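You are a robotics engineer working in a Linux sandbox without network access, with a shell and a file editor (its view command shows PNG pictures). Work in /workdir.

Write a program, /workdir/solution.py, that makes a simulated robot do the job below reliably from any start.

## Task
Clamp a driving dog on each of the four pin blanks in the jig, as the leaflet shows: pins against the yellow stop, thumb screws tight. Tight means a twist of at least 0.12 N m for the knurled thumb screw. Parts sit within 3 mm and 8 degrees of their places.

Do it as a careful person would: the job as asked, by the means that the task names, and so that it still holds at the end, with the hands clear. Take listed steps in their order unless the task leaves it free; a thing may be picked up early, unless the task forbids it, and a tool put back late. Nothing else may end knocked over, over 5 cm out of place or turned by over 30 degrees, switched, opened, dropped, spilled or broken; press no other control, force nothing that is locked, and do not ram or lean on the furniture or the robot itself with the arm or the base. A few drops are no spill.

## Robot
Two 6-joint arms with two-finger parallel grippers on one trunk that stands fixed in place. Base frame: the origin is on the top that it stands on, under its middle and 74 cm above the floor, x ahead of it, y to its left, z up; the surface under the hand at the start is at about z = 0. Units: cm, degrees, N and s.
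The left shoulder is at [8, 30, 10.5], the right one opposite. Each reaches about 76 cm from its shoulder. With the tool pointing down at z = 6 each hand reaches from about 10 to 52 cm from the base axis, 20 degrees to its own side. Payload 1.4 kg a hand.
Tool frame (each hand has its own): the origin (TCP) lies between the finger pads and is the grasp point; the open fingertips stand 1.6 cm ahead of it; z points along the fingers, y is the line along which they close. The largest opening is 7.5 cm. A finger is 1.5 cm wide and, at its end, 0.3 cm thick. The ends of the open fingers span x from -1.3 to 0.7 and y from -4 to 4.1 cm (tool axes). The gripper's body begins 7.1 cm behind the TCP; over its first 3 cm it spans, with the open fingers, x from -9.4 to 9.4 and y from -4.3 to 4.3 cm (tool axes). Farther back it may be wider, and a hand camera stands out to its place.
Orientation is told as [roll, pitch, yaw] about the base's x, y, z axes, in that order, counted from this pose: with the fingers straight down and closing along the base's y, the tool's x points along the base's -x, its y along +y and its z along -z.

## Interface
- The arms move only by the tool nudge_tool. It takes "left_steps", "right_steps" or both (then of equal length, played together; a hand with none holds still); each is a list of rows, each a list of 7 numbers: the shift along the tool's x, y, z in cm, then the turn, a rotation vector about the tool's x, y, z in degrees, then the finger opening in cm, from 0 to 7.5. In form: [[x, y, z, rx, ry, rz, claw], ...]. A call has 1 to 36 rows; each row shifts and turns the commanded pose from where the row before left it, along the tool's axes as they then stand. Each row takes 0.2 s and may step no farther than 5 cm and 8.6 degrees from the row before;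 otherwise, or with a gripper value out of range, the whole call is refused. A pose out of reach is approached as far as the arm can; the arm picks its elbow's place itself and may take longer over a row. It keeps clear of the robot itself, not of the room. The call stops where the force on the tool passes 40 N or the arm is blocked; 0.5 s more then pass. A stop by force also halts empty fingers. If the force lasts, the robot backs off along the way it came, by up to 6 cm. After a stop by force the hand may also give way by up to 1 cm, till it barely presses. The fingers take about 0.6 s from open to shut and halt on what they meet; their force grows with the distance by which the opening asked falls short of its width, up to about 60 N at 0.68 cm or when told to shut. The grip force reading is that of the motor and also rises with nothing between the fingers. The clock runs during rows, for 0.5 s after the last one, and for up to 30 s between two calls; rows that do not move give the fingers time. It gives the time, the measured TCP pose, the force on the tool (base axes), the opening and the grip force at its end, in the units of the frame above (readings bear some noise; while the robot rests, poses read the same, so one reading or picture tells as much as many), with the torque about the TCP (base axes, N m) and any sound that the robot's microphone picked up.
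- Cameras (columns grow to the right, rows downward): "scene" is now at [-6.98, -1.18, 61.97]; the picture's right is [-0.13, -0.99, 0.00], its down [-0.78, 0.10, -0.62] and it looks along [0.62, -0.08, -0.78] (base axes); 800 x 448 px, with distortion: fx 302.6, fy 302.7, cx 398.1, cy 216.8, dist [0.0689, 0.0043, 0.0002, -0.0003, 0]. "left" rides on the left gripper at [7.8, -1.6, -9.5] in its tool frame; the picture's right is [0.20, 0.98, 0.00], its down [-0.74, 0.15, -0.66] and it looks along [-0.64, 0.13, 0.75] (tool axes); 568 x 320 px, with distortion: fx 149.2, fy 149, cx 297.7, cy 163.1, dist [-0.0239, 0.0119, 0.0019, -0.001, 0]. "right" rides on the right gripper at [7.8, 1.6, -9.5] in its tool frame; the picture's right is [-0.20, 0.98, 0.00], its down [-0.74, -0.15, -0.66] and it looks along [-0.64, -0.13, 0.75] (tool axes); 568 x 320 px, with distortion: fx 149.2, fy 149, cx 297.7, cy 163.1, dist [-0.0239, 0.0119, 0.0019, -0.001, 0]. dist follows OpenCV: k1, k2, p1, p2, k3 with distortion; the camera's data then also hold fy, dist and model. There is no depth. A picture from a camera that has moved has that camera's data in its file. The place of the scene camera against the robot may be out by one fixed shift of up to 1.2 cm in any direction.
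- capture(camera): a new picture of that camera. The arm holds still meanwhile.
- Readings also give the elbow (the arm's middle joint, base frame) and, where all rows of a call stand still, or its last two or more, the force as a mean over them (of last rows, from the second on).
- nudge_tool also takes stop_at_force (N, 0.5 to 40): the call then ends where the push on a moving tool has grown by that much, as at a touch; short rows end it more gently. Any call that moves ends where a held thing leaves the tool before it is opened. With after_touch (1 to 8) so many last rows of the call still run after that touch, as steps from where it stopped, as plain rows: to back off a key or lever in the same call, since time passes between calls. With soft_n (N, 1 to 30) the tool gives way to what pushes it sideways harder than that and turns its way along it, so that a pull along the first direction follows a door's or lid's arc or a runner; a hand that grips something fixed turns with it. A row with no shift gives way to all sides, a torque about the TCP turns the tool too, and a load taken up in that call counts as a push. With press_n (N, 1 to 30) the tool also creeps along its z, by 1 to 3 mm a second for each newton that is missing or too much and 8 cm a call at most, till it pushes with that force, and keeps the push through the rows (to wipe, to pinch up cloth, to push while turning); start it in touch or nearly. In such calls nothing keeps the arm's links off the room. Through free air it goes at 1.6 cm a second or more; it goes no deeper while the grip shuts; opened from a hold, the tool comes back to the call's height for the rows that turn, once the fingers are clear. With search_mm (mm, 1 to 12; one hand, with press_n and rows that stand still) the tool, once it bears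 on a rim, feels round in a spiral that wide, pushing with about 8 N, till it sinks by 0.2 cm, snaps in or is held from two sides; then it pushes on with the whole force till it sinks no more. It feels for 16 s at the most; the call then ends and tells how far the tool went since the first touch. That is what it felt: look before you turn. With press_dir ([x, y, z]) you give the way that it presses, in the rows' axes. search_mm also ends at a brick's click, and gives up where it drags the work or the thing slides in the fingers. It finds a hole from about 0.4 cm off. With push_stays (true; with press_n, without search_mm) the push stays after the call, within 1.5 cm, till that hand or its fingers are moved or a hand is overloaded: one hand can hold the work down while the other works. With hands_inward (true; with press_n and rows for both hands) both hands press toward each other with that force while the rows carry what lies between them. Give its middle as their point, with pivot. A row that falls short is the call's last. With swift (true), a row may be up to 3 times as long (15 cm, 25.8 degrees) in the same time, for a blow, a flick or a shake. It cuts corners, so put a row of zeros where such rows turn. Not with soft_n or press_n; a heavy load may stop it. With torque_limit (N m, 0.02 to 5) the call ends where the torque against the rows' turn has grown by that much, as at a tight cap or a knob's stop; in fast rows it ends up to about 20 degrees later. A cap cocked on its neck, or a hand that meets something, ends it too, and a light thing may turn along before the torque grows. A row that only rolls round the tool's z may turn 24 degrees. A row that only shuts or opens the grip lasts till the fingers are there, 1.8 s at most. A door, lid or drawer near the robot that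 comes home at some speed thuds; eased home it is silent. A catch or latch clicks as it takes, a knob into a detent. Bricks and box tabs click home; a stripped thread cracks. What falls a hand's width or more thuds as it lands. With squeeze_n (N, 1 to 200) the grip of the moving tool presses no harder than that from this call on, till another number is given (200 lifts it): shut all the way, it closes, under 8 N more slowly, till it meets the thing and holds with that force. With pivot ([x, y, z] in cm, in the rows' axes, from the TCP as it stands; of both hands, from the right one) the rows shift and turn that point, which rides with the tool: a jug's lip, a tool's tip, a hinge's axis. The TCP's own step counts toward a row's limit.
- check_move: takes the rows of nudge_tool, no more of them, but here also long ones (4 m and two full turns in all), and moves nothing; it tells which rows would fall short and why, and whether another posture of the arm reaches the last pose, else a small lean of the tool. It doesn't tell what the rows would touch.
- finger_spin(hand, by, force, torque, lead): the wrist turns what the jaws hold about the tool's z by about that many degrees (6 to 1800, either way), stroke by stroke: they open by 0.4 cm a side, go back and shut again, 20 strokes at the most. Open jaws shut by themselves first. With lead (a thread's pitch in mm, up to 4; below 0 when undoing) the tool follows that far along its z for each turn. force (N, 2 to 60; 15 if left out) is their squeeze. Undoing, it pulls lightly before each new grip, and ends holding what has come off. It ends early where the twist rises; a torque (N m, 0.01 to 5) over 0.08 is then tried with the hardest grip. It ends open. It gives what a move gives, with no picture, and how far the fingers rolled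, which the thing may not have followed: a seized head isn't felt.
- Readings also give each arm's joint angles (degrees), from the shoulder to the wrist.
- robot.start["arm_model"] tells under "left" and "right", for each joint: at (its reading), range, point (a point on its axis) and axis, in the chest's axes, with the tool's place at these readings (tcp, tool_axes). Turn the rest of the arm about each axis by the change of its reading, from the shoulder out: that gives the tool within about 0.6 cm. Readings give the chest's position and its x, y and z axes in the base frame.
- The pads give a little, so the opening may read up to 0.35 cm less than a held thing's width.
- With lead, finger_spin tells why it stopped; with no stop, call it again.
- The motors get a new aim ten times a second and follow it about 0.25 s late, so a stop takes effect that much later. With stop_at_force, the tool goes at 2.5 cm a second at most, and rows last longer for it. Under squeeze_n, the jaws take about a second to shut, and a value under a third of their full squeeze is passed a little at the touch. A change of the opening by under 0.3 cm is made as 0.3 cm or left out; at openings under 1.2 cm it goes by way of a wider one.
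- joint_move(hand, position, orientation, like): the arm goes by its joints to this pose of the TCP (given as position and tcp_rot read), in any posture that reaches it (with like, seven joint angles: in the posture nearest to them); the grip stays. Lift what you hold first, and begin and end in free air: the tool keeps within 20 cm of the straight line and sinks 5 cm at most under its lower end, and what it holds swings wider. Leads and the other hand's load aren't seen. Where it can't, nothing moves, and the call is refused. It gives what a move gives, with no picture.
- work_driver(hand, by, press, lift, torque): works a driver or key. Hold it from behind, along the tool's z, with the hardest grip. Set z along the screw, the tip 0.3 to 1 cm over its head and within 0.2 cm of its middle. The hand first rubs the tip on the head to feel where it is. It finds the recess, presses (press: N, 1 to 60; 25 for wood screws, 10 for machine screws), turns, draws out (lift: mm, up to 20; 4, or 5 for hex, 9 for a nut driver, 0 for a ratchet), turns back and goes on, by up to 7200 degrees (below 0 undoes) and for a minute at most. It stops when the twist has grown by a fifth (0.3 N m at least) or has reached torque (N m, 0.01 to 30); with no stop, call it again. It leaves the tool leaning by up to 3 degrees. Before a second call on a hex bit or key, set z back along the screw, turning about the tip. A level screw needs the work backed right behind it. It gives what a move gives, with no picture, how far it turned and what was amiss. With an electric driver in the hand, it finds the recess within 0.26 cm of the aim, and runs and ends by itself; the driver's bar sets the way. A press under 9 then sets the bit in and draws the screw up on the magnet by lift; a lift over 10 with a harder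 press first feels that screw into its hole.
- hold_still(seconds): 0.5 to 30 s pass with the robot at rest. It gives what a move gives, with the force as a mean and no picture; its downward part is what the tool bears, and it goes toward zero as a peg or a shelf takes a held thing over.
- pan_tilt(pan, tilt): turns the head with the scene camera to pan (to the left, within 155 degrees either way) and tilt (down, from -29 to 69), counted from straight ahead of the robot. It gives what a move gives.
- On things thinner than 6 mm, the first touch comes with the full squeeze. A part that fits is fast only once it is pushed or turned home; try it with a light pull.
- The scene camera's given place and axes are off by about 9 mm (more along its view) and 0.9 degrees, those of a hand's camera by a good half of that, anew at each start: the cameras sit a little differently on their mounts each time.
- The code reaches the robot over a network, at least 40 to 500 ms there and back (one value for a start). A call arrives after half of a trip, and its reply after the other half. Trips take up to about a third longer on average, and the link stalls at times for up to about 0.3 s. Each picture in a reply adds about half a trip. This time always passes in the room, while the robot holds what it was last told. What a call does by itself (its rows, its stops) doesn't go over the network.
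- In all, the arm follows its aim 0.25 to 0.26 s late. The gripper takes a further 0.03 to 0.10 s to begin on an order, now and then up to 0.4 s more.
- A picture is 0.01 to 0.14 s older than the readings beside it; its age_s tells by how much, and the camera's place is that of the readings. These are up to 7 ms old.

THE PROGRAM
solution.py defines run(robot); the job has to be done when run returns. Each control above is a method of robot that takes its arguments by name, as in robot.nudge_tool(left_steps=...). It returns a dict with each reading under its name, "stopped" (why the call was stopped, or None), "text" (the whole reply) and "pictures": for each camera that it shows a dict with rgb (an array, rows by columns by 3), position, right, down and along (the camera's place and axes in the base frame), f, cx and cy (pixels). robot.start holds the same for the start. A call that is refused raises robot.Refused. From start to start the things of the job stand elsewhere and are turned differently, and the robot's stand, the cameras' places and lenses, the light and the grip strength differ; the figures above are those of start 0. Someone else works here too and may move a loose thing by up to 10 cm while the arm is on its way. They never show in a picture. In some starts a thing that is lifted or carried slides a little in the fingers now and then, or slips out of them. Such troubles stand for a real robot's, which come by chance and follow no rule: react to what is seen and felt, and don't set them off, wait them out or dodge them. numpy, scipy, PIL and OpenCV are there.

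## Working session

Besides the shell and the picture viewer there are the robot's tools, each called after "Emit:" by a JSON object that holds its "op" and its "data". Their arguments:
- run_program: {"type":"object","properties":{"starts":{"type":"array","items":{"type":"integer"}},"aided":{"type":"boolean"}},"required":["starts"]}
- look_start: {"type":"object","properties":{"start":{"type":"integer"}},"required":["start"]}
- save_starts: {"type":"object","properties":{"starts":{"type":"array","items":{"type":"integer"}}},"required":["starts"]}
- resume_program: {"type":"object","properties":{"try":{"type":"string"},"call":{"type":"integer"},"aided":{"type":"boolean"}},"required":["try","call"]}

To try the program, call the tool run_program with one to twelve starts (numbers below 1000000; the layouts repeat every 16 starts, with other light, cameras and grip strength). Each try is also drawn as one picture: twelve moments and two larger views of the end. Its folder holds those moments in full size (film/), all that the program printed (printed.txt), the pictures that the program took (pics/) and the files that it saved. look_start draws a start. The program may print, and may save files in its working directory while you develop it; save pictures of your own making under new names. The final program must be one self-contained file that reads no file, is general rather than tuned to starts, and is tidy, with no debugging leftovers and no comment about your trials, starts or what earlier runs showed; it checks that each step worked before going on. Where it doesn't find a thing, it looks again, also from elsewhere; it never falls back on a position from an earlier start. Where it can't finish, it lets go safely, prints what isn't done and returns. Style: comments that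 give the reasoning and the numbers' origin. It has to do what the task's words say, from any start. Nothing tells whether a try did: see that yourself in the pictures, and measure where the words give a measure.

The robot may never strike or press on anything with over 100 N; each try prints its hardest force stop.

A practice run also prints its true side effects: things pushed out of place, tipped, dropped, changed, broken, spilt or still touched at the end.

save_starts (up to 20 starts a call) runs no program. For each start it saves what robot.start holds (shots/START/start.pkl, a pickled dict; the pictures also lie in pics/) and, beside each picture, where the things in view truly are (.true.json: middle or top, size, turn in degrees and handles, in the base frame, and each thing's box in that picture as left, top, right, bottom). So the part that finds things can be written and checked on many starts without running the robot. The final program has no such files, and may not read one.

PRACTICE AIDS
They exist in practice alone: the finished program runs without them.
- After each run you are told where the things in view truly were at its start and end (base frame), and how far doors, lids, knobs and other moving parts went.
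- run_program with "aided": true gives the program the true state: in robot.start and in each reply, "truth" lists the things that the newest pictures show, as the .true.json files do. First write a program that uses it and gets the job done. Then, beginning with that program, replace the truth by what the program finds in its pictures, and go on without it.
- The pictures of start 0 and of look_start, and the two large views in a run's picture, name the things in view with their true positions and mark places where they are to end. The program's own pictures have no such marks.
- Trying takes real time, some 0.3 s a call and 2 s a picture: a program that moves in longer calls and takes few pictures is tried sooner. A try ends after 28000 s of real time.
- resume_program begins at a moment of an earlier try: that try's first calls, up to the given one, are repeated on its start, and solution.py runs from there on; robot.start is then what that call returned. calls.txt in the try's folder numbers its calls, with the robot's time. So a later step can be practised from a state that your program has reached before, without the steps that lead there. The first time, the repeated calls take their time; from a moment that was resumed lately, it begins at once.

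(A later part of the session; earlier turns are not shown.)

```bash
cd /workdir; wc -l src/*.py; diff -r src /tmp/src_backup_8 && echo same; cat dev/build.py; cat dev/env.sh
```

```text
    93 src/a_geometry.py
   120 src/b_chain.py
   167 src/c_shapes.py
   113 src/d_belief.py
   271 src/e_view.py
   109 src/f_plan_view.py
   281 src/g_arm.py
   138 src/h_room.py
    92 src/i_grasp.py
    87 src/j_bench.py
   155 src/k_eyes.py
   235 src/l_hand.py
   273 src/m_job.py
   199 src/m_loose.py
   106 src/n_run.py
  2439 total
same
import glob,sys
src=''.join(open(f).read() for f in sorted(glob.glob('/workdir/src/[a-y]_*.py')))
for f in sys.argv[1:]: src+='\n'+open(f).read()
open('/workdir/solution.py','w').write(src.rstrip()+'\n')
export OPENBLAS_NUM_THREADS=1 MALLOC_TRIM_THRESHOLD_=1000000000 MALLOC_MMAP_THRESHOLD_=1000000000
export PYTHONPATH=$PYTHONPATH:/workdir/dev
```

```bash
cd /workdir; cat src/m_loose.py src/n_run.py
```

```text
# ------------------------------------------------------------------------ parts that have fallen

def all_round(rest, count, span=360):
    return [turn(z=yaw) @ rest for yaw in np.arange(count) * span / count]


def grid(reach, spacing):
    return np.insert(patch(-reach, reach, -reach, reach, spacing), 2, 0, 1)


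# How a part comes to rest on a level surface: a dog on its rim and tail, on its face or with its
# tail in a hole; a screw on its side or on its head.
ON_RIM, ON_FACE = shift(z=1.72) @ turn(x=71), shift(z=.69) @ turn(y=90)
ON_SIDE, ON_HEAD = shift(z=HEAD_RADIUS) @ turn(x=90), shift(z=HEAD_HALF) @ turn(x=180)
RESTS = {'dog': all_round(ON_RIM, 15) + all_round(ON_FACE, 12) + all_round(shift(z=2.5), 6, 180),
         'screw': all_round(ON_SIDE, 12) + [ON_HEAD], 'pin': all_round(shift(z=PIN_RADIUS), 24, 180)}
ASTRAY = {'dog': (.5, .5, .5, 12, 12, 12), 'screw': (.5, .5, .5, 12, 12, 12), 'pin': (.7, .7, .7, 5, 5, 5)}
FLAT = np.array([.5, .5, .03, 1, 1, 10])  # in the base's axes: a part that lies flat can only slide and turn
# How a part is laid down so that it can be taken the right way up. A screw that is tipped from
# its head by more than 58 degrees falls onto its side.
LAID = {'dog': [ON_RIM, ON_FACE], 'screw': [ON_SIDE, shift(z=1.3) @ turn(x=108), ON_HEAD], 'pin': RESTS['pin'][:1]}
STORE_DEPTHS = {'dog': 2.4, 'screw': 1.3}  # how deep a part stands in its block


class Finder(Job):
    """Finds a part that has fallen, and gets it into a pose from which it can be fitted."""

    def level(self, kind, pose):
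        """The height of the highest thing under a part's body."""
        tops, balls = [0], PART_BALLS[kind]
        for thing in (self.jig, *self.stores.values()):
            local = apply(inv(thing.pose()) @ pose, balls[balls[:, 2] == 0, :3])
            for middle, half, _ in thing.shape.bounds:
                size = abs(middle[:3, :3]) @ half
                if (abs(local - middle[:3, 3]) < size)[:, :2].all(1).any():
                    tops.append(middle[2, 3] + size[2])
        return max(tops)

    def settled(self, kind, pose):
        """The nearest pose in which a part lies flat on what is under it, and the spread about that."""
        rest = min(RESTS[kind], key=lambda rest: angle(rest[2, :3], pose[2, :3]))[2]
        pose = pose @ turn(*unit(np.cross(rest[:3], pose[2, :3])) * angle(rest[:3], pose[2, :3]))
        pose[2, 3] = rest[3] + self.level(kind, pose)
        return pose, steps_in(pose, FLAT)

    def guesses(self, view, part, point):
        """The poses about a point at which a lost part fits one picture best."""
        tiles = point * (1, 1, 0) + grid(16, 4)
        tiles = tiles[(norm(tiles - point) < 17) & view.framed(apply(inv(view.eye.pose()), tiles))]
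        starts = [frame(tile + UP * self.level(part.kind, frame(tile) @ rest)) @ rest
                  for tile in tiles for rest in RESTS[part.kind]]
        poses = []
        for fit in view.trawl(part, self.belief, starts, grid(2, .2), ASTRAY[part.kind], 50):
            pose = view.eye.pose() @ fit.pose
            if fit.quality > FOUND and all(norm((pose - other)[:3] @ (1, 0, 1, 1)) > .5 for other in poses):
                poses.append(pose)
        return poses[:12]

    def support(self, views, part, pose, spread):
        """Each picture's count of edges for a part near a pose, beyond chance, and the pose they agree on."""
        for _ in range(2):  # the second round judges the pose that the first has found
            with self.belief.trial(part):
                part.put(self.belief, pose, spread)
                merits = np.zeros(len(views))
                for k, view in enumerate(views):
                    fit = view.fit([part])
                    merits[k] = (fit.quality - STILL_THERE) * fit.count
                    if merits[k] > 0:
                        view.accept(part, fit)
                pose = part.pose()
        balls = PART_BALLS[part.kind]
        sunk = (apply(pose, balls[:, :3])[:, 2] < .2 * balls[:, 3] - .2).any()
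        return merits * (not sunk), pose

    def reseat(self, part, pose):
        """Tells whether a part is in its place at an open station after all, and if so enters it there."""
        kind, local = part.kind, inv(self.jig.pose()) @ pose
        axis = 2 if kind == 'screw' else 0
        for y in set(STATIONS) - self.fitted[kind].keys():
            # A pin may be any way along, and a screw any way down its thread.
            miss = (local - shift(y=y) @ TARGETS[kind])[:3, 3] * (kind != 'pin', 1, .4 if kind == 'screw' else 1)
            if norm(miss) < .35 and abs(local[axis, axis]) > .98 and (kind == 'pin' or local[2, 2] > .98):
                self.fitted[kind][y] = part
                part.put(self.jig, local, NUDGED / 2)
                if kind == 'pin':
                    part.put(self.jig, *self.lying(part, y))
        return part.known()

    def hunt(self, part):
        """Looks for a lost part about its last place, till three pictures agree on where it lies."""
        kind, hint = part.kind, part.nominal[:3, 3] * (1, 1, 0) + UP
        seats = [self.stores[kind].pose() @ place for place in PLACES[kind]] + self.open_places(kind)
        views, poses, point = [], [], hint
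        for _ in range(5):
            for view in self.close_views(part, point, 2):
                self.see_home(view, self.belief)
                view.shelve(part)
                views = [view, *views[:5]]
                poses += self.guesses(view, part, point)
            judged = sorted((self.support(views, part, pose, ASTRAY[kind]) for pose in poses + seats),
                            key=lambda pair: (norm(pair[1][:3, 3] - hint) / 4) ** 2 - pair[0].sum())
            (merits, pose), poses = judged[0], [pose for _, pose in judged[:10]]
            if (merits > 5).sum() > 2 and merits.sum() > 24:
                if not self.reseat(part, pose):
                    # The pictures tell height and tilt poorly, so it is taken to lie flat if that fits too.
                    flat, spread = self.settled(kind, pose)
                    lying, flat = self.support(views, part, flat, spread)
                    part.put(self.belief, *(flat, spread / 2) if lying.sum() > .75 * merits.sum() else (pose, NUDGED))
                return
            promising = merits.sum() > 8 and norm(pose[:3, 3] - point) > .5
            point = pose[:3, 3] if promising else apply(frame(hint) @ turn(z=self.dice.uniform(0, 360)), (15, 0, 0))
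        part.put(None, frame(hint), 0)
        raise Trouble(f'the {kind} that was lost is not found')

    def free_spots(self, part):
        """Bare spots amid the things and the arms, where there is sure to be table; the nearest first."""
        stands = [self.jig, *self.stores.values()]
        corners = [thing.pose()[:3, 3] for thing in stands] + [arm.chain.base for arm in self.arms]
        spots = self.dice.dirichlet([.4] * len(corners), 300) @ corners * (1, 1, 0)
        free = np.min([norm((spots - arm.chain.base)[:, :2]) - 14 for arm in self.arms], 0)
        for thing in self.things:
            if thing.known() and thing is not part:
                middle, half, _ = thing.shape.hull
                outside = abs(apply(inv(thing.pose() @ middle), spots)) - half
                free = np.minimum(free, norm(np.maximum(outside, 0)))
        needed = min(norm(PART_BALLS[part.kind][:, :3]).max() + 3, np.sort(free)[-6])
        return sorted(spots[free >= needed], key=lambda spot: norm(spot - part.pose()[:3, 3]))[::3][:8]

    def own_seat(self, part):
        return PLACES[part.kind][self.parts[part.kind].index(part)]

    def stopover(self, part):
        """A grasp on a loose part, and a home and seat for it from which it can then be fitted.

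        Best is its store, where a dog may face any way and so lets the hand lean as it likes.
        Else the part is laid on the table, where it can be taken anew.
        """
        kind, options, store = part.kind, grips(part.kind, True), self.stores[part.kind]
        extra = np.array([option[3] for option in options])
        takes, turns = np.array(self.takes(part, options)).transpose(1, 0, 2)

        def grasp(side, k):
            return Grasp(self.arms[side], part, options[k], twins(kind)[int(turns[side, k])][0])

        seats = [self.own_seat(part) @ turn(z=yaw) for yaw in range(0, 180, 20 if kind == 'dog' else 180)]
        stows = self.gives(kind, options, store.pose() @ seats)[:, :, 0] + extra
        total = takes + stows + self.whim(stows.shape)
        if np.isfinite(total.min()):
            j, side, k = np.unravel_index(total.argmin(), total.shape)
            return grasp(side, k), store, seats[j]
        onward = np.r_[self.gives(kind, options, self.open_places(kind))[:, :, 0] + extra, stows].min(0)
        takes, least, best = takes + extra / 9, np.inf, None
        for spot in self.free_spots(part):
            for seat in [frame(spot) @ pose for rest in LAID[kind] for pose in all_round(rest, 8)]:
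                there = np.full(takes.shape, np.inf)
                for side, arm in enumerate(self.arms):
                    # Only the best few grips on either leg are worth trying there.
                    chosen = np.r_[np.argsort(takes[side])[:25], np.argsort(onward[side])[:60]]
                    there[side, chosen] = self.costs(arm, [options[k] for k in chosen], twins(kind), seat,
                                                     [shift(z=LIFTS[kind]) @ seat], [part])[0]
                cost = (takes + there).min() + min((there + onward).min(), 50) + self.dice.uniform()
                if cost < least:
                    least, best = cost, (grasp(*np.unravel_index((takes + there).argmin(), takes.shape)), self.belief, seat)
            if least < 25:
                break
        if not best:
            raise Trouble(f'the {kind} lies where no hand gets at it')
        return best

    def leave(self, grasp, home, seat):
        """Puts the held part on the table or into its store, and lets go."""
        part, flat = grasp.part, home is self.belief
        if flat or part.kind == 'pin':
            self.lay(grasp, home, seat)
        else:
            self.insert(grasp, home, seat, STORE_DEPTHS[part.kind])
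        if not self.let_go(grasp, home, *self.settled(part.kind, seat) if flat else (seat, IN_STORE[part.kind])):
            raise Missing(part)

    def errand_for(self, kind):
        """A loose part comes first, as it may lie in the way of the others."""
        for part in self.parts[kind] * 3:
            if part.parent is self.belief:
                errand = self.plan([part])
                if errand:
                    return errand
                grasp, home, seat = self.stopover(part)
                self.errand = grasp, None
                self.take(grasp)
                self.leave(grasp, home, seat)
        return super().errand_for(kind)

    def fit_next(self, kind):
        for part in self.parts[kind]:
            if not part.known():
                self.hunt(part)
        super().fit_next(kind)


# ------------------------------------------------------------------------ when a step fails

class Supervisor(Finder):
    """Works through the leaflet's steps and mends what goes wrong."""

    def station_of(self, part):
        return next((y for y, fitted in self.fitted[part.kind].items() if fitted is part), None)

    def lose(self, part):
        """Strikes a part off wherever it was. Its last place is kept as a hint."""
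        station = self.station_of(part)
        self.fitted[part.kind].pop(station, None)
        self.done[part.kind].discard(station)
        part.put(None, part.pose(), 0)

    def back_off(self, arm):
        """Gets a hand out of the work: upward with a part that it carries, else open and backward."""
        part = arm.held
        if part and self.station_of(part) is not None:  # a pin that was being slid stays in its dog
            part.put(self.jig, *self.lying(part, self.station_of(part)))
        elif part and arm.width < EMPTY:
            self.lose(part)
        elif part:
            if self.room(arm).clearance(arm.angles()[None])[0] < 1:
                arm.lift(LIFTS[part.kind])
            return
        arm.open(arm.claw or max(arm.width + 1.1, 2.3))
        if self.room(arm).clearance(arm.angles()[None], 3)[0] < 2:
            arm.straight(arm.behind(arm.pose()))

    def put_back(self, grasp):
        """Returns the held part to its store or, failing that, sets it down where it is."""
        arm, part = grasp.arm, grasp.part
        with suppress(Trouble):
            self.leave(grasp, self.stores[part.kind], self.own_seat(part))
        self.back_off(arm)
        if arm.held:
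            self.set_down(arm)
            self.back_off(arm)

    def set_down(self, arm):
        """Lowers a held part to whatever lies under it, and lets go."""
        path = arm.solve(line(arm.pose(), shift(z=-arm.pose()[2, 3]) @ arm.pose(), 100))
        free = np.cumprod((arm.margin(path) > 0) & (self.room(arm).clearance(np.nan_to_num(path)) > .1))
        if free.any():
            arm.glide(path[:free.sum()], .3, free=False)
        self.lose(arm.held)
        arm.open(arm.width + 1.1)

    def recover(self, trouble):
        for arm in self.arms:
            with suppress(Stopped):  # one arm may be hemmed in till the other has drawn back
                self.back_off(arm)
            arm.loosen(.3)
        thing = getattr(trouble, 'thing', None)
        if thing and thing.kind not in STORES:
            self.seek([thing])
        elif thing:  # one sighting of so small a part may be chance
            sightings = (self.see_part(view, thing, NUDGED) for view in self.close_views(thing, thing.pose()[:3, 3], 3))
            if len(list(islice(filter(None, sightings), 2))) < 2:
                self.lose(thing)
        if any(arm.held for arm in self.arms):
            grasp, station = self.errand
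            if self.failures > 1 or station is None:  # a fresh grasp may do better
                self.put_back(grasp)

    def work(self):
        self.survey()
        trouble = None
        for _ in range(50):  # twelve parts, and room for retries
            kinds = [kind for kind in STORES if len(self.done[kind]) < len(STATIONS)]
            if not kinds or self.failures > 9:
                break
            try:
                if trouble:
                    self.recover(trouble)
                self.fit_next(kinds[0])
                trouble, self.failures = None, 0
            except (Trouble, self.robot.Refused, np.linalg.LinAlgError) as error:
                print(f'Trouble with a {kinds[0]}: {error}')
                trouble, self.failures = error, self.failures + 1

    def finish(self):
        """Leaves the hands empty and clear of the work."""
        for arm in self.arms:
            with suppress(Trouble):
                self.back_off(arm)
                if arm.held:
                    self.put_back(self.errand[0])
            with suppress(Trouble):
                if arm.held:
                    self.set_down(arm)
                self.back_off(arm)
                self.park(arm, self.heart() + np.outer((0, 12, 24), UP), np.full(3, 12))


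def run(robot):
    job = Supervisor(robot)
    try:
        job.work()
    except Trouble as trouble:
        print(f'Cannot begin: {trouble}')
    job.finish()
    steps = {'dog': 'dogs seated', 'pin': 'pins against the stop', 'screw': 'screws tight'}
    counts = ', '.join(f'{len(job.done[kind])} of {len(STATIONS)} {text}' for kind, text in steps.items())
    print('Done:' if all(len(done) == len(STATIONS) for done in job.done.values()) else 'NOT done; only', counts)
```

```bash
cd /workdir; cat src/m_job.py
```

```text
# ----------------------------------------------------------------------------------- the job

# Where each part is let go at a station: the dog seated; the pin in the V blocks, 4 mm short of
# its dog; the screw on the start of the thread, which lies 7.7 mm down in the boss.
THREAD_DEPTH = .77
ON_THREAD = shift(z=BOSS_TOP + SHANK - THREAD_DEPTH)
TARGETS = {'dog': shift(0, 0, AXIS_HEIGHT), 'pin': shift(-1.1 - PIN_HALF, 0, AXIS_HEIGHT),
           'screw': shift(0, 0, AXIS_HEIGHT) @ ON_THREAD}
SCREWED_HOME = AXIS_HEIGHT + PIN_RADIUS + SHANK  # the head's height with the tip on the pin
PITCH, SWING_STEP = .1, 8  # cm a turn; degrees a row
SETTLED = (.04, .04, .02, 1.5, 1, 1.5)  # a dog's play in its hole and between its cheeks


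class Job(Handler):
    def __init__(self, robot):
        super().__init__(robot)
        self.fitted = {kind: {} for kind in STORES}  # the part at each station
        self.done = {kind: set() for kind in STORES}  # the stations at which it passed its check
        self.errand, self.drawn, self.failures = None, False, 0

    def whim(self, shape):
        """Random costs that grow with each failure, so that a retry goes another way."""
        return self.failures * self.dice.uniform(0, 2, shape)

    def costs(self, arm, options, turns, place, path, skip=()):
        """The cost of each grip with a part at a place, and the turn that goes with it."""
        cost = np.zeros((len(options), len(turns)))
        for opening in {option[2] for option in options}:
            chosen = [k for k, option in enumerate(options) if option[2] == opening]
            holds = np.array([options[k][0] for k in chosen])
            cost[chosen] = grasp_costs(Room(self, arm, opening, skip, alone=True), place, turns, holds, path)
        return cost.min(1), cost.argmin(1)

    def takes(self, part, options):
        """For each arm, the cost of lifting a part with each grip, and the twin that goes with it."""
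        lifted = shift(z=LIFTS[part.kind]) @ part.pose()
        return [self.costs(arm, options, twins(part.kind), part.pose(), [lifted], [part]) for arm in self.arms]

    def open_places(self, kind):
        return [self.jig.pose() @ shift(y=y) @ TARGETS[kind] for y in STATIONS if y not in self.fitted[kind]]

    def gives(self, kind, options, places):
        """For each place and each arm, the cost of putting a part in with each grip."""
        return np.array([[self.costs(arm, options, twins(kind), place, place @ self.way_in(kind, place))
                          for arm in self.arms] for place in places])

    def plan(self, parts):
        """Pairs parts with the open stations; returns a grasp and a station for the first pair."""
        kind = parts[0].kind
        stations = [y for y in STATIONS if y not in self.fitted[kind]]
        options = grips(kind, parts[0].parent is self.belief)
        takes = np.array([self.takes(part, options) for part in parts])
        gives = self.gives(kind, options, self.open_places(kind))
        total = takes[:, None, :, 0] + gives[None, :, :, 0] + [option[3] for option in options]
        total += self.whim(total.shape)
        least = np.minimum(total.min((2, 3)), 99)
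        # Hard stations come first, while there is room, and hard parts last, when there is room.
        i, j = min(zip(*linear_sum_assignment(least)),
                   key=lambda p: least[p] + takes[p[0], :, 0].min() - 2 * min(gives[p[1], :, 0].min(), 20))
        if least[i, j] == 99:
            return None
        side, k = np.unravel_index(total[i, j].argmin(), total.shape[2:])
        return Grasp(self.arms[side], parts[i], options[k], twins(kind)[int(takes[i, side, 1, k])][0]), stations[j]

    def place(self, grasp, station):
        """Puts the held part in at a station."""
        part, kind = grasp.part, grasp.part.kind
        seat = shift(y=station) @ TARGETS[kind]
        if kind == 'dog':
            self.insert(grasp, self.jig, seat, RAIL_TOP + TAIL - AXIS_HEIGHT)
            spread = SETTLED
        elif kind == 'pin':
            self.lay(grasp, self.jig, seat)
            seat, spread = self.lying(part, station)
        else:
            self.insert(grasp, self.fitted['dog'][station], ON_THREAD, THREAD_DEPTH)
            spread = (.07, .07, .08, 1.5, 1.5, 0)
        self.fitted[kind][station] = part
        # A black screw over the dark jig may not show; the grip that turns it will feel it.
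        if not self.let_go(grasp, self.jig, seat, spread) and kind != 'screw':
            raise Missing(part)

    def lying(self, pin, station):
        """The pin as it will lie in the V blocks once it is let go."""
        along = min((inv(self.jig.pose()) @ pin.pose())[0, 3], STOP_FACE - PIN_HALF)
        return shift(along, station, AXIS_HEIGHT), (.2, .01, .01, 0, .05, .05)

    def sliding_grasp(self, arms, pin):
        """The best hold for pushing a pin on, and the stroke for which the V blocks leave it room."""
        leans = np.arange(-50, 51, 10)
        # The holds are shallow, since a finger is narrowest at its end.
        holds, extra = np.array([DOWNWARD @ turn(y=lean) @ shift(.1, 0, -1.2) for lean in leans]), (leans / 35) ** 2
        turns = [(shift(x - pin.local()[0, 3]) @ twin, cost)
                 for x in np.arange(-9, -6.5, .25) for twin, cost in twins('pin')]
        for stroke, spare in ((2.4, .3), (1.6, .3), (1.2, .15)):
            for arm in arms:
                room = Room(self, arm, 2.3, [pin], alone=True)
                cost = extra[:, None] + sum(grasp_costs(room, pin.pose() @ shift(x), turns, holds, spare=spare)
                                            for x in (0, stroke))
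                k, j = np.unravel_index((cost + self.whim(cost.shape)).argmin(), cost.shape)
                if np.isfinite(cost[k, j]):
                    return Grasp(arm, pin, (holds[k], 2 * PIN_RADIUS, 2.3), turns[j][0]), stroke
        raise Trouble('there is no room to slide the pin')

    def nearest_first(self, part):
        return sorted(self.arms, key=lambda arm: norm((arm.pose() - part.pose())[:3, 3]))

    def push_home(self, station):
        """Slides a pin through its dog, in strokes, till it is seen against the stop.

        The last stroke aims up to 2 cm too far, which the soft wrist turns into a push of 4 N.
        The fingers open with that push still on, so that they cannot draw the pin back.
        """
        pin, short = self.fitted['pin'][station], np.inf
        for _ in range(6):
            # Its ends are seen to 1.5 mm or so, but a stroke that began within 6 mm leaves no doubt.
            began, short = short, self.short_of_stop(pin)
            if short < (.15 if began > .6 else .4):
                pin.nominal = shift(short) @ pin.nominal
                return
            grasp, stroke = self.sliding_grasp(self.nearest_first(pin), pin)
            arm = grasp.arm
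            self.reach(grasp)
            # Pressed into the Vs it would jam, so the hold is light and the stroke rises a little.
            start = pin.pose() @ grasp.hold
            end = frame(self.jig.pose()[:3, :3] @ (stroke, 0, .12)) @ start
            self.clasp(grasp, 9)
            arm.move(arm.solve(line(start, end, 9)), hold=2, free=False)
            self.let_go(grasp, self.jig, *self.lying(pin, station))
        raise Trouble('the pin does not reach the stop')

    @staticmethod
    def short_of_stop(pin):
        return STOP_FACE - PIN_HALF - pin.local()[0, 3]

    def turning_grasp(self, arms, screw):
        """The hold that lets a hand swing farthest round a screw, and the turns along that swing."""
        turns = [(turn(z=-yaw), 0) for yaw in range(0, 720, SWING_STEP)]  # clockwise from above, twice round
        leans = np.arange(-45, 46, 5)
        holds = np.array([DOWNWARD @ turn(y=lean) @ shift(.1, 0, -1.1) for lean in leans])
        low = screw.pose() @ shift(z=SCREWED_HOME - screw.local()[2, 3])
        best = 0, None
        for arm in arms:
            room = Room(self, arm, 3.6, [screw], alone=True)
            fine = np.isfinite(grasp_costs(room, low, turns, holds, [shift(z=1) @ low], .3, 2))
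            postures = arm.solve(low @ np.array([t for t, _ in turns]) @ holds[:, None])
            # Near a stretched elbow, or past a joint's limit, a small turn needs a large move.
            fine[:, 1:] &= abs(np.diff(postures, axis=1)).max(2) < 11
            for hold, lean, row in zip(holds, leans, fine):
                run = 0
                for k, clear in enumerate(row):
                    run = (run + 1) * clear
                    worth = min(run, 25) / (1 + ((lean + 5) / 30) ** 2) + self.whim(())
                    if run > 3 and worth > best[0]:
                        best = worth, (arm, hold, np.array([t for t, _ in turns[k + 1 - run:k + 1]]))
            if best[0] > 8:
                break
        if not best[1]:
            raise Trouble('there is no room to turn the screw')
        arm, hold, swing = best[1]
        spare = max(len(swing) - 25, 0) // 2
        swing = swing[spare:spare + 25]
        return Grasp(arm, screw, (hold, 2 * HEAD_RADIUS, 3.6), swing[0]), swing @ hold

    def stroke(self, grasp, swing):
        """Turns a screw through one swing and comes back. Returns the twist felt, or inf at a stop."""
        arm = grasp.arm
        sinking = np.array([shift(z=-PITCH * k * SWING_STEP / 360) for k in range(len(swing))])
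        path = arm.solve(grasp.part.pose() @ sinking @ swing)
        self.squeeze(grasp, 30)
        try:
            arm.glide(path[1:], 1.15, free=False, torque_limit=.22)
            twist = arm.twist
        except Stopped as stop:
            if 'torque' not in str(stop) and 'held thing' not in str(stop):
                raise
            twist = np.inf
        arm.open(grasp.opening)
        arm.glide(path[norm(path - arm.angles()).argmin()::-1], 1.15)
        return twist

    def tighten(self, station):
        """Turns a screw, stroke by stroke, till it is down on the pin and twice turns hard.

        The pads pass on 0.013 N m for each newton of squeeze, so 30 N gives up to 0.4 N m. The
        running thread takes under 0.05 N m; a stroke ends at 0.22, nearly twice what is asked for.
        """
        screw, pin = self.fitted['screw'][station], self.fitted['pin'][station]
        grasp, swing = self.turning_grasp(self.nearest_first(screw), screw)
        arm = grasp.arm
        self.reach(grasp)
        pin.loosen((.1, 0, 0, 0, 0, 0))
        self.see_part(self.look(arm), pin, (.5, 0, 0, 0, 0, 0))
        if self.short_of_stop(pin) > .25:
            self.done['pin'].discard(station)
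            raise Trouble('a pin has come away from the stop')
        twists, firm = [], 0
        for _ in range(int(12 * 360 / SWING_STEP / len(swing))):  # it takes six turns
            twists.append(self.stroke(grasp, swing))
            sunk = min(PITCH * len(swing) * SWING_STEP / 360, max(screw.local()[2, 3] - SCREWED_HOME, 0))
            screw.nominal = shift(z=-sunk * (twists[-1] < np.inf)) @ screw.nominal
            screw.loosen((0, 0, .07, 0, 0, 0))
            self.see_part(self.look(arm), screw)
            idle = min(*twists, abs(arm.twist) + .1)
            firm = firm + 1 if twists[-1] > idle + .18 else 0
            if firm == 2:
                break
        arm.straight(arm.behind(arm.pose()))
        self.see_part(self.look(arm), screw)
        if firm < 2 or screw.local()[2, 3] > SCREWED_HOME + .2:
            raise Trouble('the screw is not tight on its pin')

    def dragging_grasp(self, rest):
        """A hold on the pin rest, and a drag that brings it toward the nearer arm and turns its pins that way.

        The drags stay well within the 5 cm and 30 degrees that count as out of place.
        """
        arm = min(self.arms, key=lambda arm: norm(arm.chain.base - rest.pose()[:3, 3]))
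        x, y = unit(apply(inv(rest.pose()), arm.chain.base)[:2])
        leans = np.arange(-55, 56, 2.5)
        holds = np.array([DOWNWARD @ turn(y=lean) @ shift(.1, 0, -.9) for lean in leans])
        # It is held by the top of a rail, high enough to clear the crosspieces.
        turns = [(shift(along, side * 4.215, 2) @ turn(z=yaw), 0)
                 for along in (-7.5, -6.3, -4.2, -2.1, 0, 2.1, 4.2, 6.3, 7.5) for side in (-1, 1) for yaw in (0, 180)]
        room = Room(self, arm, 3, [rest], alone=True)
        for (length, most), spare in product(((3, 20), (3.4, 10), (3.8, 0)), (.8, .3)):
            drag = shift(length * x, length * y) @ turn(z=np.clip(np.degrees(np.arctan(-x / y)), -most, most))
            cost = (leans[:, None] / 35) ** 2 + sum(
                grasp_costs(room, place, turns, holds, spare=spare) for place in (rest.pose(), rest.pose() @ drag))
            k, j = np.unravel_index(cost.argmin(), cost.shape)
            if np.isfinite(cost[k, j]):
                return Grasp(arm, rest, (holds[k], 1.57, 3), turns[j][0]), drag
        raise Trouble('the pin rest is out of reach')

    def draw_closer(self, rest):
        grasp, drag = self.dragging_grasp(rest)
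        arm = grasp.arm
        self.reach(grasp)
        goal, self.drawn = rest.pose() @ drag, True
        self.squeeze(grasp, 35)
        arm.straight(goal @ grasp.hold, .15, free=False)
        arm.relax()
        self.let_go(grasp, self.belief, rest.local() @ drag, ON_TABLE / 2)

    def errand_for(self, kind):
        parts = [part for part in self.parts[kind] if part.parent is self.stores[kind]]
        errand = parts and self.plan(parts)
        if errand is None and kind == 'pin' and not self.drawn:
            self.draw_closer(self.stores[kind])
            errand = self.plan(parts)
        return errand

    def fetch(self, kind):
        errand = self.errand_for(kind)
        if not errand:
            raise Trouble(f'no arm can bring a {kind} to an open station')
        self.errand = errand
        self.take(errand[0])

    def fit_next(self, kind):
        """Does what is left to do for one part: fetching it, placing it, driving it home."""
        if self.fitted[kind].keys() == self.done[kind]:
            if not any(arm.held for arm in self.arms):
                self.fetch(kind)
            self.place(*self.errand)
        station = min(self.fitted[kind].keys() - self.done[kind])
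        if kind == 'pin':
            self.push_home(station)
        if kind == 'screw':
            self.tighten(station)
        self.done[kind].add(station)
```

```bash
cd /workdir; cat src/i_grasp.py src/l_hand.py
```

```text
# --------------------------------------------------------------------------- choosing a grasp

# Where a loose part can be held by its tail or shank, as (distance below its origin, turn about that).
STEMS = {'dog': [(down, yaw) for down in (2.7, 3.5) for yaw in range(0, 180, 15)], 'screw': [(1.6, 0)], 'pin': []}


def misses_body(kind, hold):
    """Whether fingers that shut on a part's stem get past its ring or head."""
    body = SHAPES[kind].lumps[0]
    outside = (apply(hold, HAND_BALLS[:, :3]) @ body[:, :3].T - body[:, 3]).max(1)
    return (outside > HAND_BALLS[:, 3] + .2).all()


def grips(kind, loose=False):
    """The ways to hold a part, as (tool pose in the part's frame, width held, opening, cost).

    The tool may lean about the line along which it closes; upright is best, since the camera
    then looks down the way that the part will go. A loose part may have to be taken from any
    side, and by the fingers' very ends or corners, as there is no room under it.
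    """
    options, most = [], 180 if loose else 67.5
    ends = [(shift(x, 0, -depth), 6 * abs(x - .1) + 1) for x, depth in ((.1, 1.25), (-.25, 1.3), (.5, 1.3))] * loose
    for lean in np.arange(-most, most + 1, 7.5):
        tilted, cost = DOWNWARD @ turn(y=lean), (lean / 35) ** 2
        options += [(shift(z=-down) @ turn(z=yaw) @ tilted @ end, .6, 1.7, 30 + more)
                    for down, yaw in STEMS[kind] for end, more in ends[:2]]
        if kind == 'dog':
            # Flat pads on the ring's faces square it up; the tips stay above the jig's cheeks.
            options.append((turn(z=90) @ tilted @ shift(.2, 0, -1.2), 1.38, 2.5, cost))
            options += [(turn(x=roll) @ tilted @ end, 3.4, 4.5, cost + more + 3 + abs(roll) / 15)
                        for roll in (-30, -15, 0, 15, 30) for end, more in [(shift(.1, 0, -.8), 0)] + ends]
        elif kind == 'screw':
            # The tips reach just past the head's underside, which is 5 mm above the block.
            options += [(tilted @ end, 2 * HEAD_RADIUS, 3.2, cost + more)
                        for end, more in [(shift(.1, 0, -1), 0), (shift(.1, 0, -1.25), .75)] + ends[1:]]
        elif abs(lean) < 70:
            # A pin is best held in the middle; its end is for when nothing else is within reach.
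            options += [(shift(along) @ tilted @ end, 2 * PIN_RADIUS, 2.3, cost + more + (along / 2) ** 2)
                        for along in (-6.2, -2.4, -1.6, -.8, 0, .8, 1.6, 2.4, 6.2)
                        for end, more in [(shift(.1, 0, -1), 0)] + ends]
    return [option for option in options if option[1] > 1 or misses_body(kind, option[0])]


def twins(kind):
    """The turns that leave a part looking the same, and the cost of each."""
    if kind == 'dog':
        return [(turn(z=yaw), 0) for yaw in (0, 180)]
    if kind == 'screw':
        return [(turn(z=yaw), 0) for yaw in range(0, 360, 10)]
    return [(turn(z=yaw) @ turn(x=roll), (roll / 30) ** 2) for yaw in (0, 180) for roll in range(-63, 64, 9)]


def grasp_costs(room, place, turns, holds, path=(), spare=0., back=BACK):
    """The cost of having a part at a place, for each hold (rows) and each of its turns (columns).

    The hand must get there along its fingers, and also have room with the part at the poses in path.
    """
    arm = room.arm
    tools, *carried = [pose @ np.array([t for t, _ in turns]) @ holds[:, None] for pose in (place, *path)]
    ways = [tools, tools @ shift(z=-back / 2), tools @ shift(z=-back), *carried]
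    postures = arm.solve(np.array(ways))
    margin = arm.margin(postures).min(0)
    cost = np.where(margin > 3, 6 / np.maximum(margin, 3) + [c for _, c in turns], np.inf)
    # A wrist bent far aside aims coarsely; a stretched elbow swings wide for a small step.
    cost += np.nan_to_num(((postures[0, ..., 4] - 90) / 45) ** 2 + (30 / postures[0, ..., 2]) ** 2)
    least = np.full(cost.shape, FAR)
    for way, needed in zip(postures, [.15, .25, .6] + [.15 + (way - place)[2, 3] / 10 for way in path]):
        fine = np.isfinite(cost)
        if fine.any():
            least[fine] = np.minimum(least[fine], room.clearance(way[fine]) - needed - spare)
            cost[least < 0] = np.inf
    # The command runs about 1 cm ahead of the hand, and the robot may refuse it next to its own arm.
    fine = np.isfinite(cost)
    if fine.any():
        cost[fine] += 3 * np.clip(1.3 - room.own_gap(postures[0][fine]), 0, 1)
    return cost + 2 * np.exp(-abs(least) / .25)


def snapped(kind, width):
    """How shutting fingers move a part: to their middle, and square to their pads."""
    def snap(pose):
        axis, closing = pose[:3, 2 if kind == 'screw' or width < 1 else 0], np.array([0., 1, 0])
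        flat = kind == 'dog' and 1 < width < 2
        goal = closing * np.sign(axis[1]) if flat else unit(axis * (1, 0, 1))
        swing = np.cross(axis, goal)
        axes = turn(*unit(swing) * angle(axis, goal))[:3, :3] @ pose[:3, :3]
        squared = [axes[0], axes[2]] if flat else [np.cross(goal, closing) @ axes]
        fixed = [np.r_[axes[1], 0, 0, 0]] + [np.r_[0, 0, 0, v] for v in squared]
        return frame(pose[:3, 3] * (1, 0, 1), axes), np.array(fixed)
    return snap


# -------------------------------------------------------------------------- taking and putting

SQUEEZE = {'dog': 35, 'pin': 50, 'screw': 35}  # all steel; a pin held off its middle needs the most
NUDGED = np.array([.15, .15, .15, 3, 3, 3])
EMPTY = .25  # shut fingers read less than this only with nothing between them
TIPS = {'dog': TAIL, 'screw': SHANK}  # how far below its origin the end is that goes into a hole
LIFTS = {'dog': 4.5, 'pin': 2.5, 'screw': 2.8}  # enough to get a part out of any hole or notch
# The spots about a hole at which a tip is tried, along the camera's line of sight and across it.
FEELERS = {'screw': [(0, 0), (.07, 0), (.15, 0), (-.08, 0), (0, 0), (.23, 0), (.05, .1), (.05, -.1),
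                     (-.17, 0), (.32, 0), (-.27, 0), (.04, 0)]}
# A dog's tail is 5 cm long and mostly hidden by its ring, so it may be farther off.
FEELERS['dog'] = FEELERS['screw'] + [(.41, 0), (-.36, 0), (.28, 0), (.5, 0)]


class Grasp:
    """An arm's hold on a part: one of its grips, taken on one of its twins."""

    def __init__(self, arm, part, grip, twin):
        self.arm, self.part, self.twin = arm, part, twin
        self.hold, self.width, self.opening = twin @ grip[0], grip[1], grip[2]


class Handler(Worker):
    """Takes parts from where they are and puts them into holes and notches."""

    def see_home(self, view, home):
        """Fits what a part rests on, or is to rest on. Of those only the stores can be moved."""
        arm, group = view.eye.parent, self.group(home)
        if home is self.belief:  # bare wood has no outline, but what stands on it has
            for thing in (self.jig, *self.stores.values(), self.leaflet):
                if thing.known():
                    self.spot(view, thing, group=self.group(thing))
        elif home.kind in STORES.values():
            if not (self.spot(view, home, ON_TABLE / 3, ON_TABLE * 2, group=group)
                    or self.spot(view, home, .4, 1.2, group=group, doubted=arm)):
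                raise Missing(home)
        elif not self.spot(view, self.jig, .4, 1.2, doubted=arm) and view.fit([self.jig]).count > 150:
            raise Missing(self.jig)
        elif home is not self.jig:
            self.spot(view, home)

    def see_part(self, view, part, *spreads):
        if part.kind not in STORES:
            self.see_home(view, part)
            return True
        self.see_home(view, part.parent)
        return self.spot(view, part, *spreads)

    def see_held(self, arm, home, refine=True):
        """Fits what the held part is being brought to, and then the part, which may have slid.

        The camera always sees the part from the same side and errs the same way, so more and
        more pictures would only pile that error up. Without refine, only a slide is taken in.
        """
        part, place = arm.held, arm.held.local()
        if arm.width < EMPTY:
            raise Trouble(f'the {part.kind} has slipped out')
        view = self.look(arm)
        self.see_home(view, home)
        view.explain(but=part)
        # A part can only slide and turn along the pads, and it is its weight that makes it slide.
        closing, down = np.array([0., 1, 0]), unit(-arm.pose()[2, :3] * (1, 0, 1))
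        steps = steps_in(place, 1) @ np.transpose([
            [*down, 0, 0, 0], [*np.cross(closing, down), 0, 0, 0],
            [*np.radians(np.cross(closing, place[:3, 3])), *closing]])
        kept = self.belief.x.copy(), self.belief.cov.copy()
        near = self.spot(view, part, steps * (.5, .04, 2), steps * (.6, .3, 8), found=SEEN) or Fit()
        if not refine and (norm(gap(place, part.local()).reshape(2, 3)) < (.15, 3)).all():
            self.belief.x, self.belief.cov = kept
        if near.quality < .62:
            self.seek_held(view, arm, near.merit())

    @staticmethod
    def seek_held(view, arm, merit):
        """Seeks the held part all over the pads. If it has slid far, the move has to be planned anew."""
        part, place = arm.held, arm.held.local()
        poses = [frame(place[:3, 3] + (0, 0, z)) @ turn(y=tilt) @ frame(axes=place[:3, :3])
                 for z in (0, .8, 1.6, 2.4) for tilt in range(-56, 57, 8)]
        shifts, spread = np.insert(patch(-1.5, 1.5, -.5, .5, .12), 1, 0, 1), (.2, .02, .2, .3, 6, .3)
        fit = view.trawl(part, arm, poses, shifts, spread, 10)[0]
        pose = arm.eye.local() @ fit.pose
        # Among so many poses, a wrong one can gain up to 8 edges on the right one by chance.
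        if fit.merit() > merit + 9 and norm((pose - place)[:3, 3]) > .6:
            part.put(arm, pose, steps_in(pose, spread))
            view.accept(part, fit)
            raise Trouble(f'the {part.kind} has slid in the fingers')

    def reach(self, grasp):
        """Brings the open fingers round the part, looking at it ever closer."""
        arm, part = grasp.arm, grasp.part

        def pose(back):
            return part.pose() @ grasp.hold @ shift(z=-back)

        arm.open(grasp.opening)
        if not norm((arm.solve(arm.behind(pose(0))) - arm.angles()) * LEVERS) < 10:
            self.go(arm, self.stand_off(arm, arm.behind(pose(0))))
            self.see_part(self.look(arm), part)
        self.go(arm, arm.solve(arm.behind(pose(0))))
        seen = self.see_part(self.look(arm), part)
        arm.straight(arm.behind(pose(0), 2.5))
        # A part that has left its store is known by itself, and the fingers will tell whether it is there.
        if not (self.see_part(self.look(arm), part) or seen) and part.parent in self.stores.values():
            raise Missing(part)
        arm.straight(pose(0), .15)
        arm.trim(np.array([0, 0, 1.]), pose(-1)[:3, 3], .08, level=True)
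        if norm((arm.pose() - pose(0))[:3] @ (0, 0, 1, 1)) > .3:
            raise Trouble(f'the fingers do not get round the {part.kind}')

    @staticmethod
    def squeeze(grasp, force):
        width = grasp.arm.grip(force)
        if not -.4 < width - grasp.width < .15:
            grasp.arm.open(grasp.opening)
            raise Missing(grasp.part, f'is not where the fingers shut, to {width} cm')

    def clasp(self, grasp, force):
        arm, part = grasp.arm, grasp.part
        self.squeeze(grasp, force)
        part.pass_to(arm, (.03, .03, .03, .5, .5, .5), snapped(part.kind, grasp.width))
        arm.held = part

    def take(self, grasp):
        arm, home = grasp.arm, grasp.part.parent
        self.reach(grasp)
        self.clasp(grasp, SQUEEZE[grasp.part.kind])
        arm.lift(LIFTS[grasp.part.kind])
        if home is not self.belief:
            home.loosen(ON_TABLE * (.1, .1, 0, 0, 0, .1))  # it may have been dragged a little
        self.see_held(arm, home)

    def way_in(self, kind, place):
        """The poses, counted from a place, by which a part comes down to it."""
        if kind != 'pin':
            return np.array([inv(place) @ shift(z=LIFTS[kind] + .3) @ place])
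        if min(norm((apply(place, (-PIN_HALF, 0, 0)) - arm.chain.base)[:2]) for arm in self.arms) > 9:
            return np.array([shift(z=3), shift(z=1.1)])
        # A shoulder overhangs the place of the pin's rear end, so that end goes in first, under it.
        return np.array([shift(-PIN_HALF, 0, .7) @ turn(y=-tilt) @ shift(PIN_HALF + ahead)
                         for tilt, ahead in ((12, 3), (12, 0), (4, 0))])

    def bring(self, grasp, home, seat, way):
        """Carries the held part through poses near a seat on home, looking again at each.

        Returns the handiest twin of the seat.
        """
        arm, part = grasp.arm, grasp.part
        turns, place = [(t @ inv(grasp.twin), cost) for t, cost in twins(part.kind)], home.pose() @ seat
        room = Room(self, arm, grasp.opening, alone=True)
        cost = grasp_costs(room, place, turns, inv(part.local())[None], place @ way, -.2)
        if not np.isfinite(cost.min()):
            raise Trouble(f'there is no room to put the {part.kind} down')
        twin = turns[cost.argmin()][0]

        def tool(offset):
            return home.pose() @ seat @ offset @ twin @ inv(part.local())

        self.go(arm, self.stand_off(arm, tool(way[0])))
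        self.see_held(arm, home)
        self.go(arm, arm.solve(tool(way[0])))
        self.see_held(arm, home)
        for offset in way[1:]:
            arm.straight(tool(offset), .2)
            self.see_held(arm, home)
        return seat @ twin

    def probe(self, arm, home, mouth, aside):
        """Aims the held part's tip at the mouth of a hole, sinks it, and returns how deep it got."""
        part, tip = arm.held, np.array([0, 0, -TIPS[arm.held.kind]])
        # The hover is the posture of first touch with the shoulder alone turned back.
        q = arm.solve(home.pose() @ mouth @ frame(-tip) @ inv(part.local()))
        point = apply(part.local(), tip)
        q[1] += .65 / (arm.place_of(point, q + (0, 1, 0, 0, 0, 0)) - arm.place_of(point, q))[2]
        arm.glide([q], .25)
        for _ in range(4):
            self.see_held(arm, home, refine=False)
            before, point, target = arm.q, apply(part.local(), tip), (home.pose() @ mouth)[:3, 3]
            arm.trim(point, target + aside, .035)
            if abs(arm.q - before).max() < .05:
                break
        arm.move(np.linspace(arm.angles(), arm.posture_for(point, target - .9 * UP, [1]), 6)[1:], hold=2, free=False)
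        # An arm that bears on the rim bends by up to 5 mm, which its readings miss; a picture doesn't.
        with self.belief.trial(part):
            arm.loosen(.4)
            self.see_home(self.look(arm), home)
            return -apply(inv(home.pose() @ mouth) @ part.pose(), tip)[2]

    def caught(self, arm, dog):
        """Tries a screw with a light pull. If it has taken its thread, the dog rises with it."""
        way = np.linspace(arm.angles(), arm.posture_for((0, 0, 0), arm.pose()[:3, 3] + .9 * UP, [1]), 5)
        arm.move(way[1:], hold=2, free=False)
        with self.belief.trial(dog):
            view = self.look(arm)
            self.see_home(view, self.jig)
            self.spot(view, dog, (.05, .05, .5, 2, 2, 2))
            risen = dog.local()[2, 3] > AXIS_HEIGHT + .2
        if risen:
            arm.move(way[-2::-1], hold=2, free=False)
        return risen

    def insert(self, grasp, home, seat, depth):
        """Puts the held dog or screw into a hole that takes so much of it, and lets go."""
        arm, part = grasp.arm, grasp.part
        seat = self.bring(grasp, home, seat, self.way_in(part.kind, home.pose() @ seat))
        mouth = seat @ shift(z=depth - TIPS[part.kind])
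        # The camera is least sure along its own line of sight, so later tries feel along that.
        along = unit(arm.eye.pose()[:3, 2] * (1, 1, 0))
        across, needed = np.cross(UP, along), .55
        for x, y in FEELERS[part.kind]:
            sunk = self.probe(arm, home, mouth, x * along + y * across)
            if sunk > needed or home.kind == 'dog' and self.caught(arm, home):
                break
            needed = min(needed, sunk + .5)  # a miss shows what the rim reads; a hit is 8 mm deeper
        else:
            raise Trouble(f'the {part.kind} does not find its hole')
        if depth > 1:
            arm.straight(shift(z=.1) @ home.pose() @ seat @ inv(part.local()), .15, free=False)
        arm.relax()

    def lay(self, grasp, home, seat):
        """Lowers the held part onto a seat: V blocks, notches or the table."""
        arm, part = grasp.arm, grasp.part
        seat = self.bring(grasp, home, seat, self.way_in(part.kind, home.pose() @ seat))
        arm.straight(shift(z=-.05) @ home.pose() @ seat @ inv(part.local()), .1, free=False)
        arm.relax()

    def let_go(self, grasp, home, seat, spread):
        """Leaves the part to settle on its seat, draws back, and tells whether it is seen there."""
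        arm, part = grasp.arm, grasp.part
        arm.open(grasp.opening)
        part.put(home, seat, spread)
        arm.straight(arm.behind(arm.pose()))
        return self.see_part(self.look(arm), part)
```

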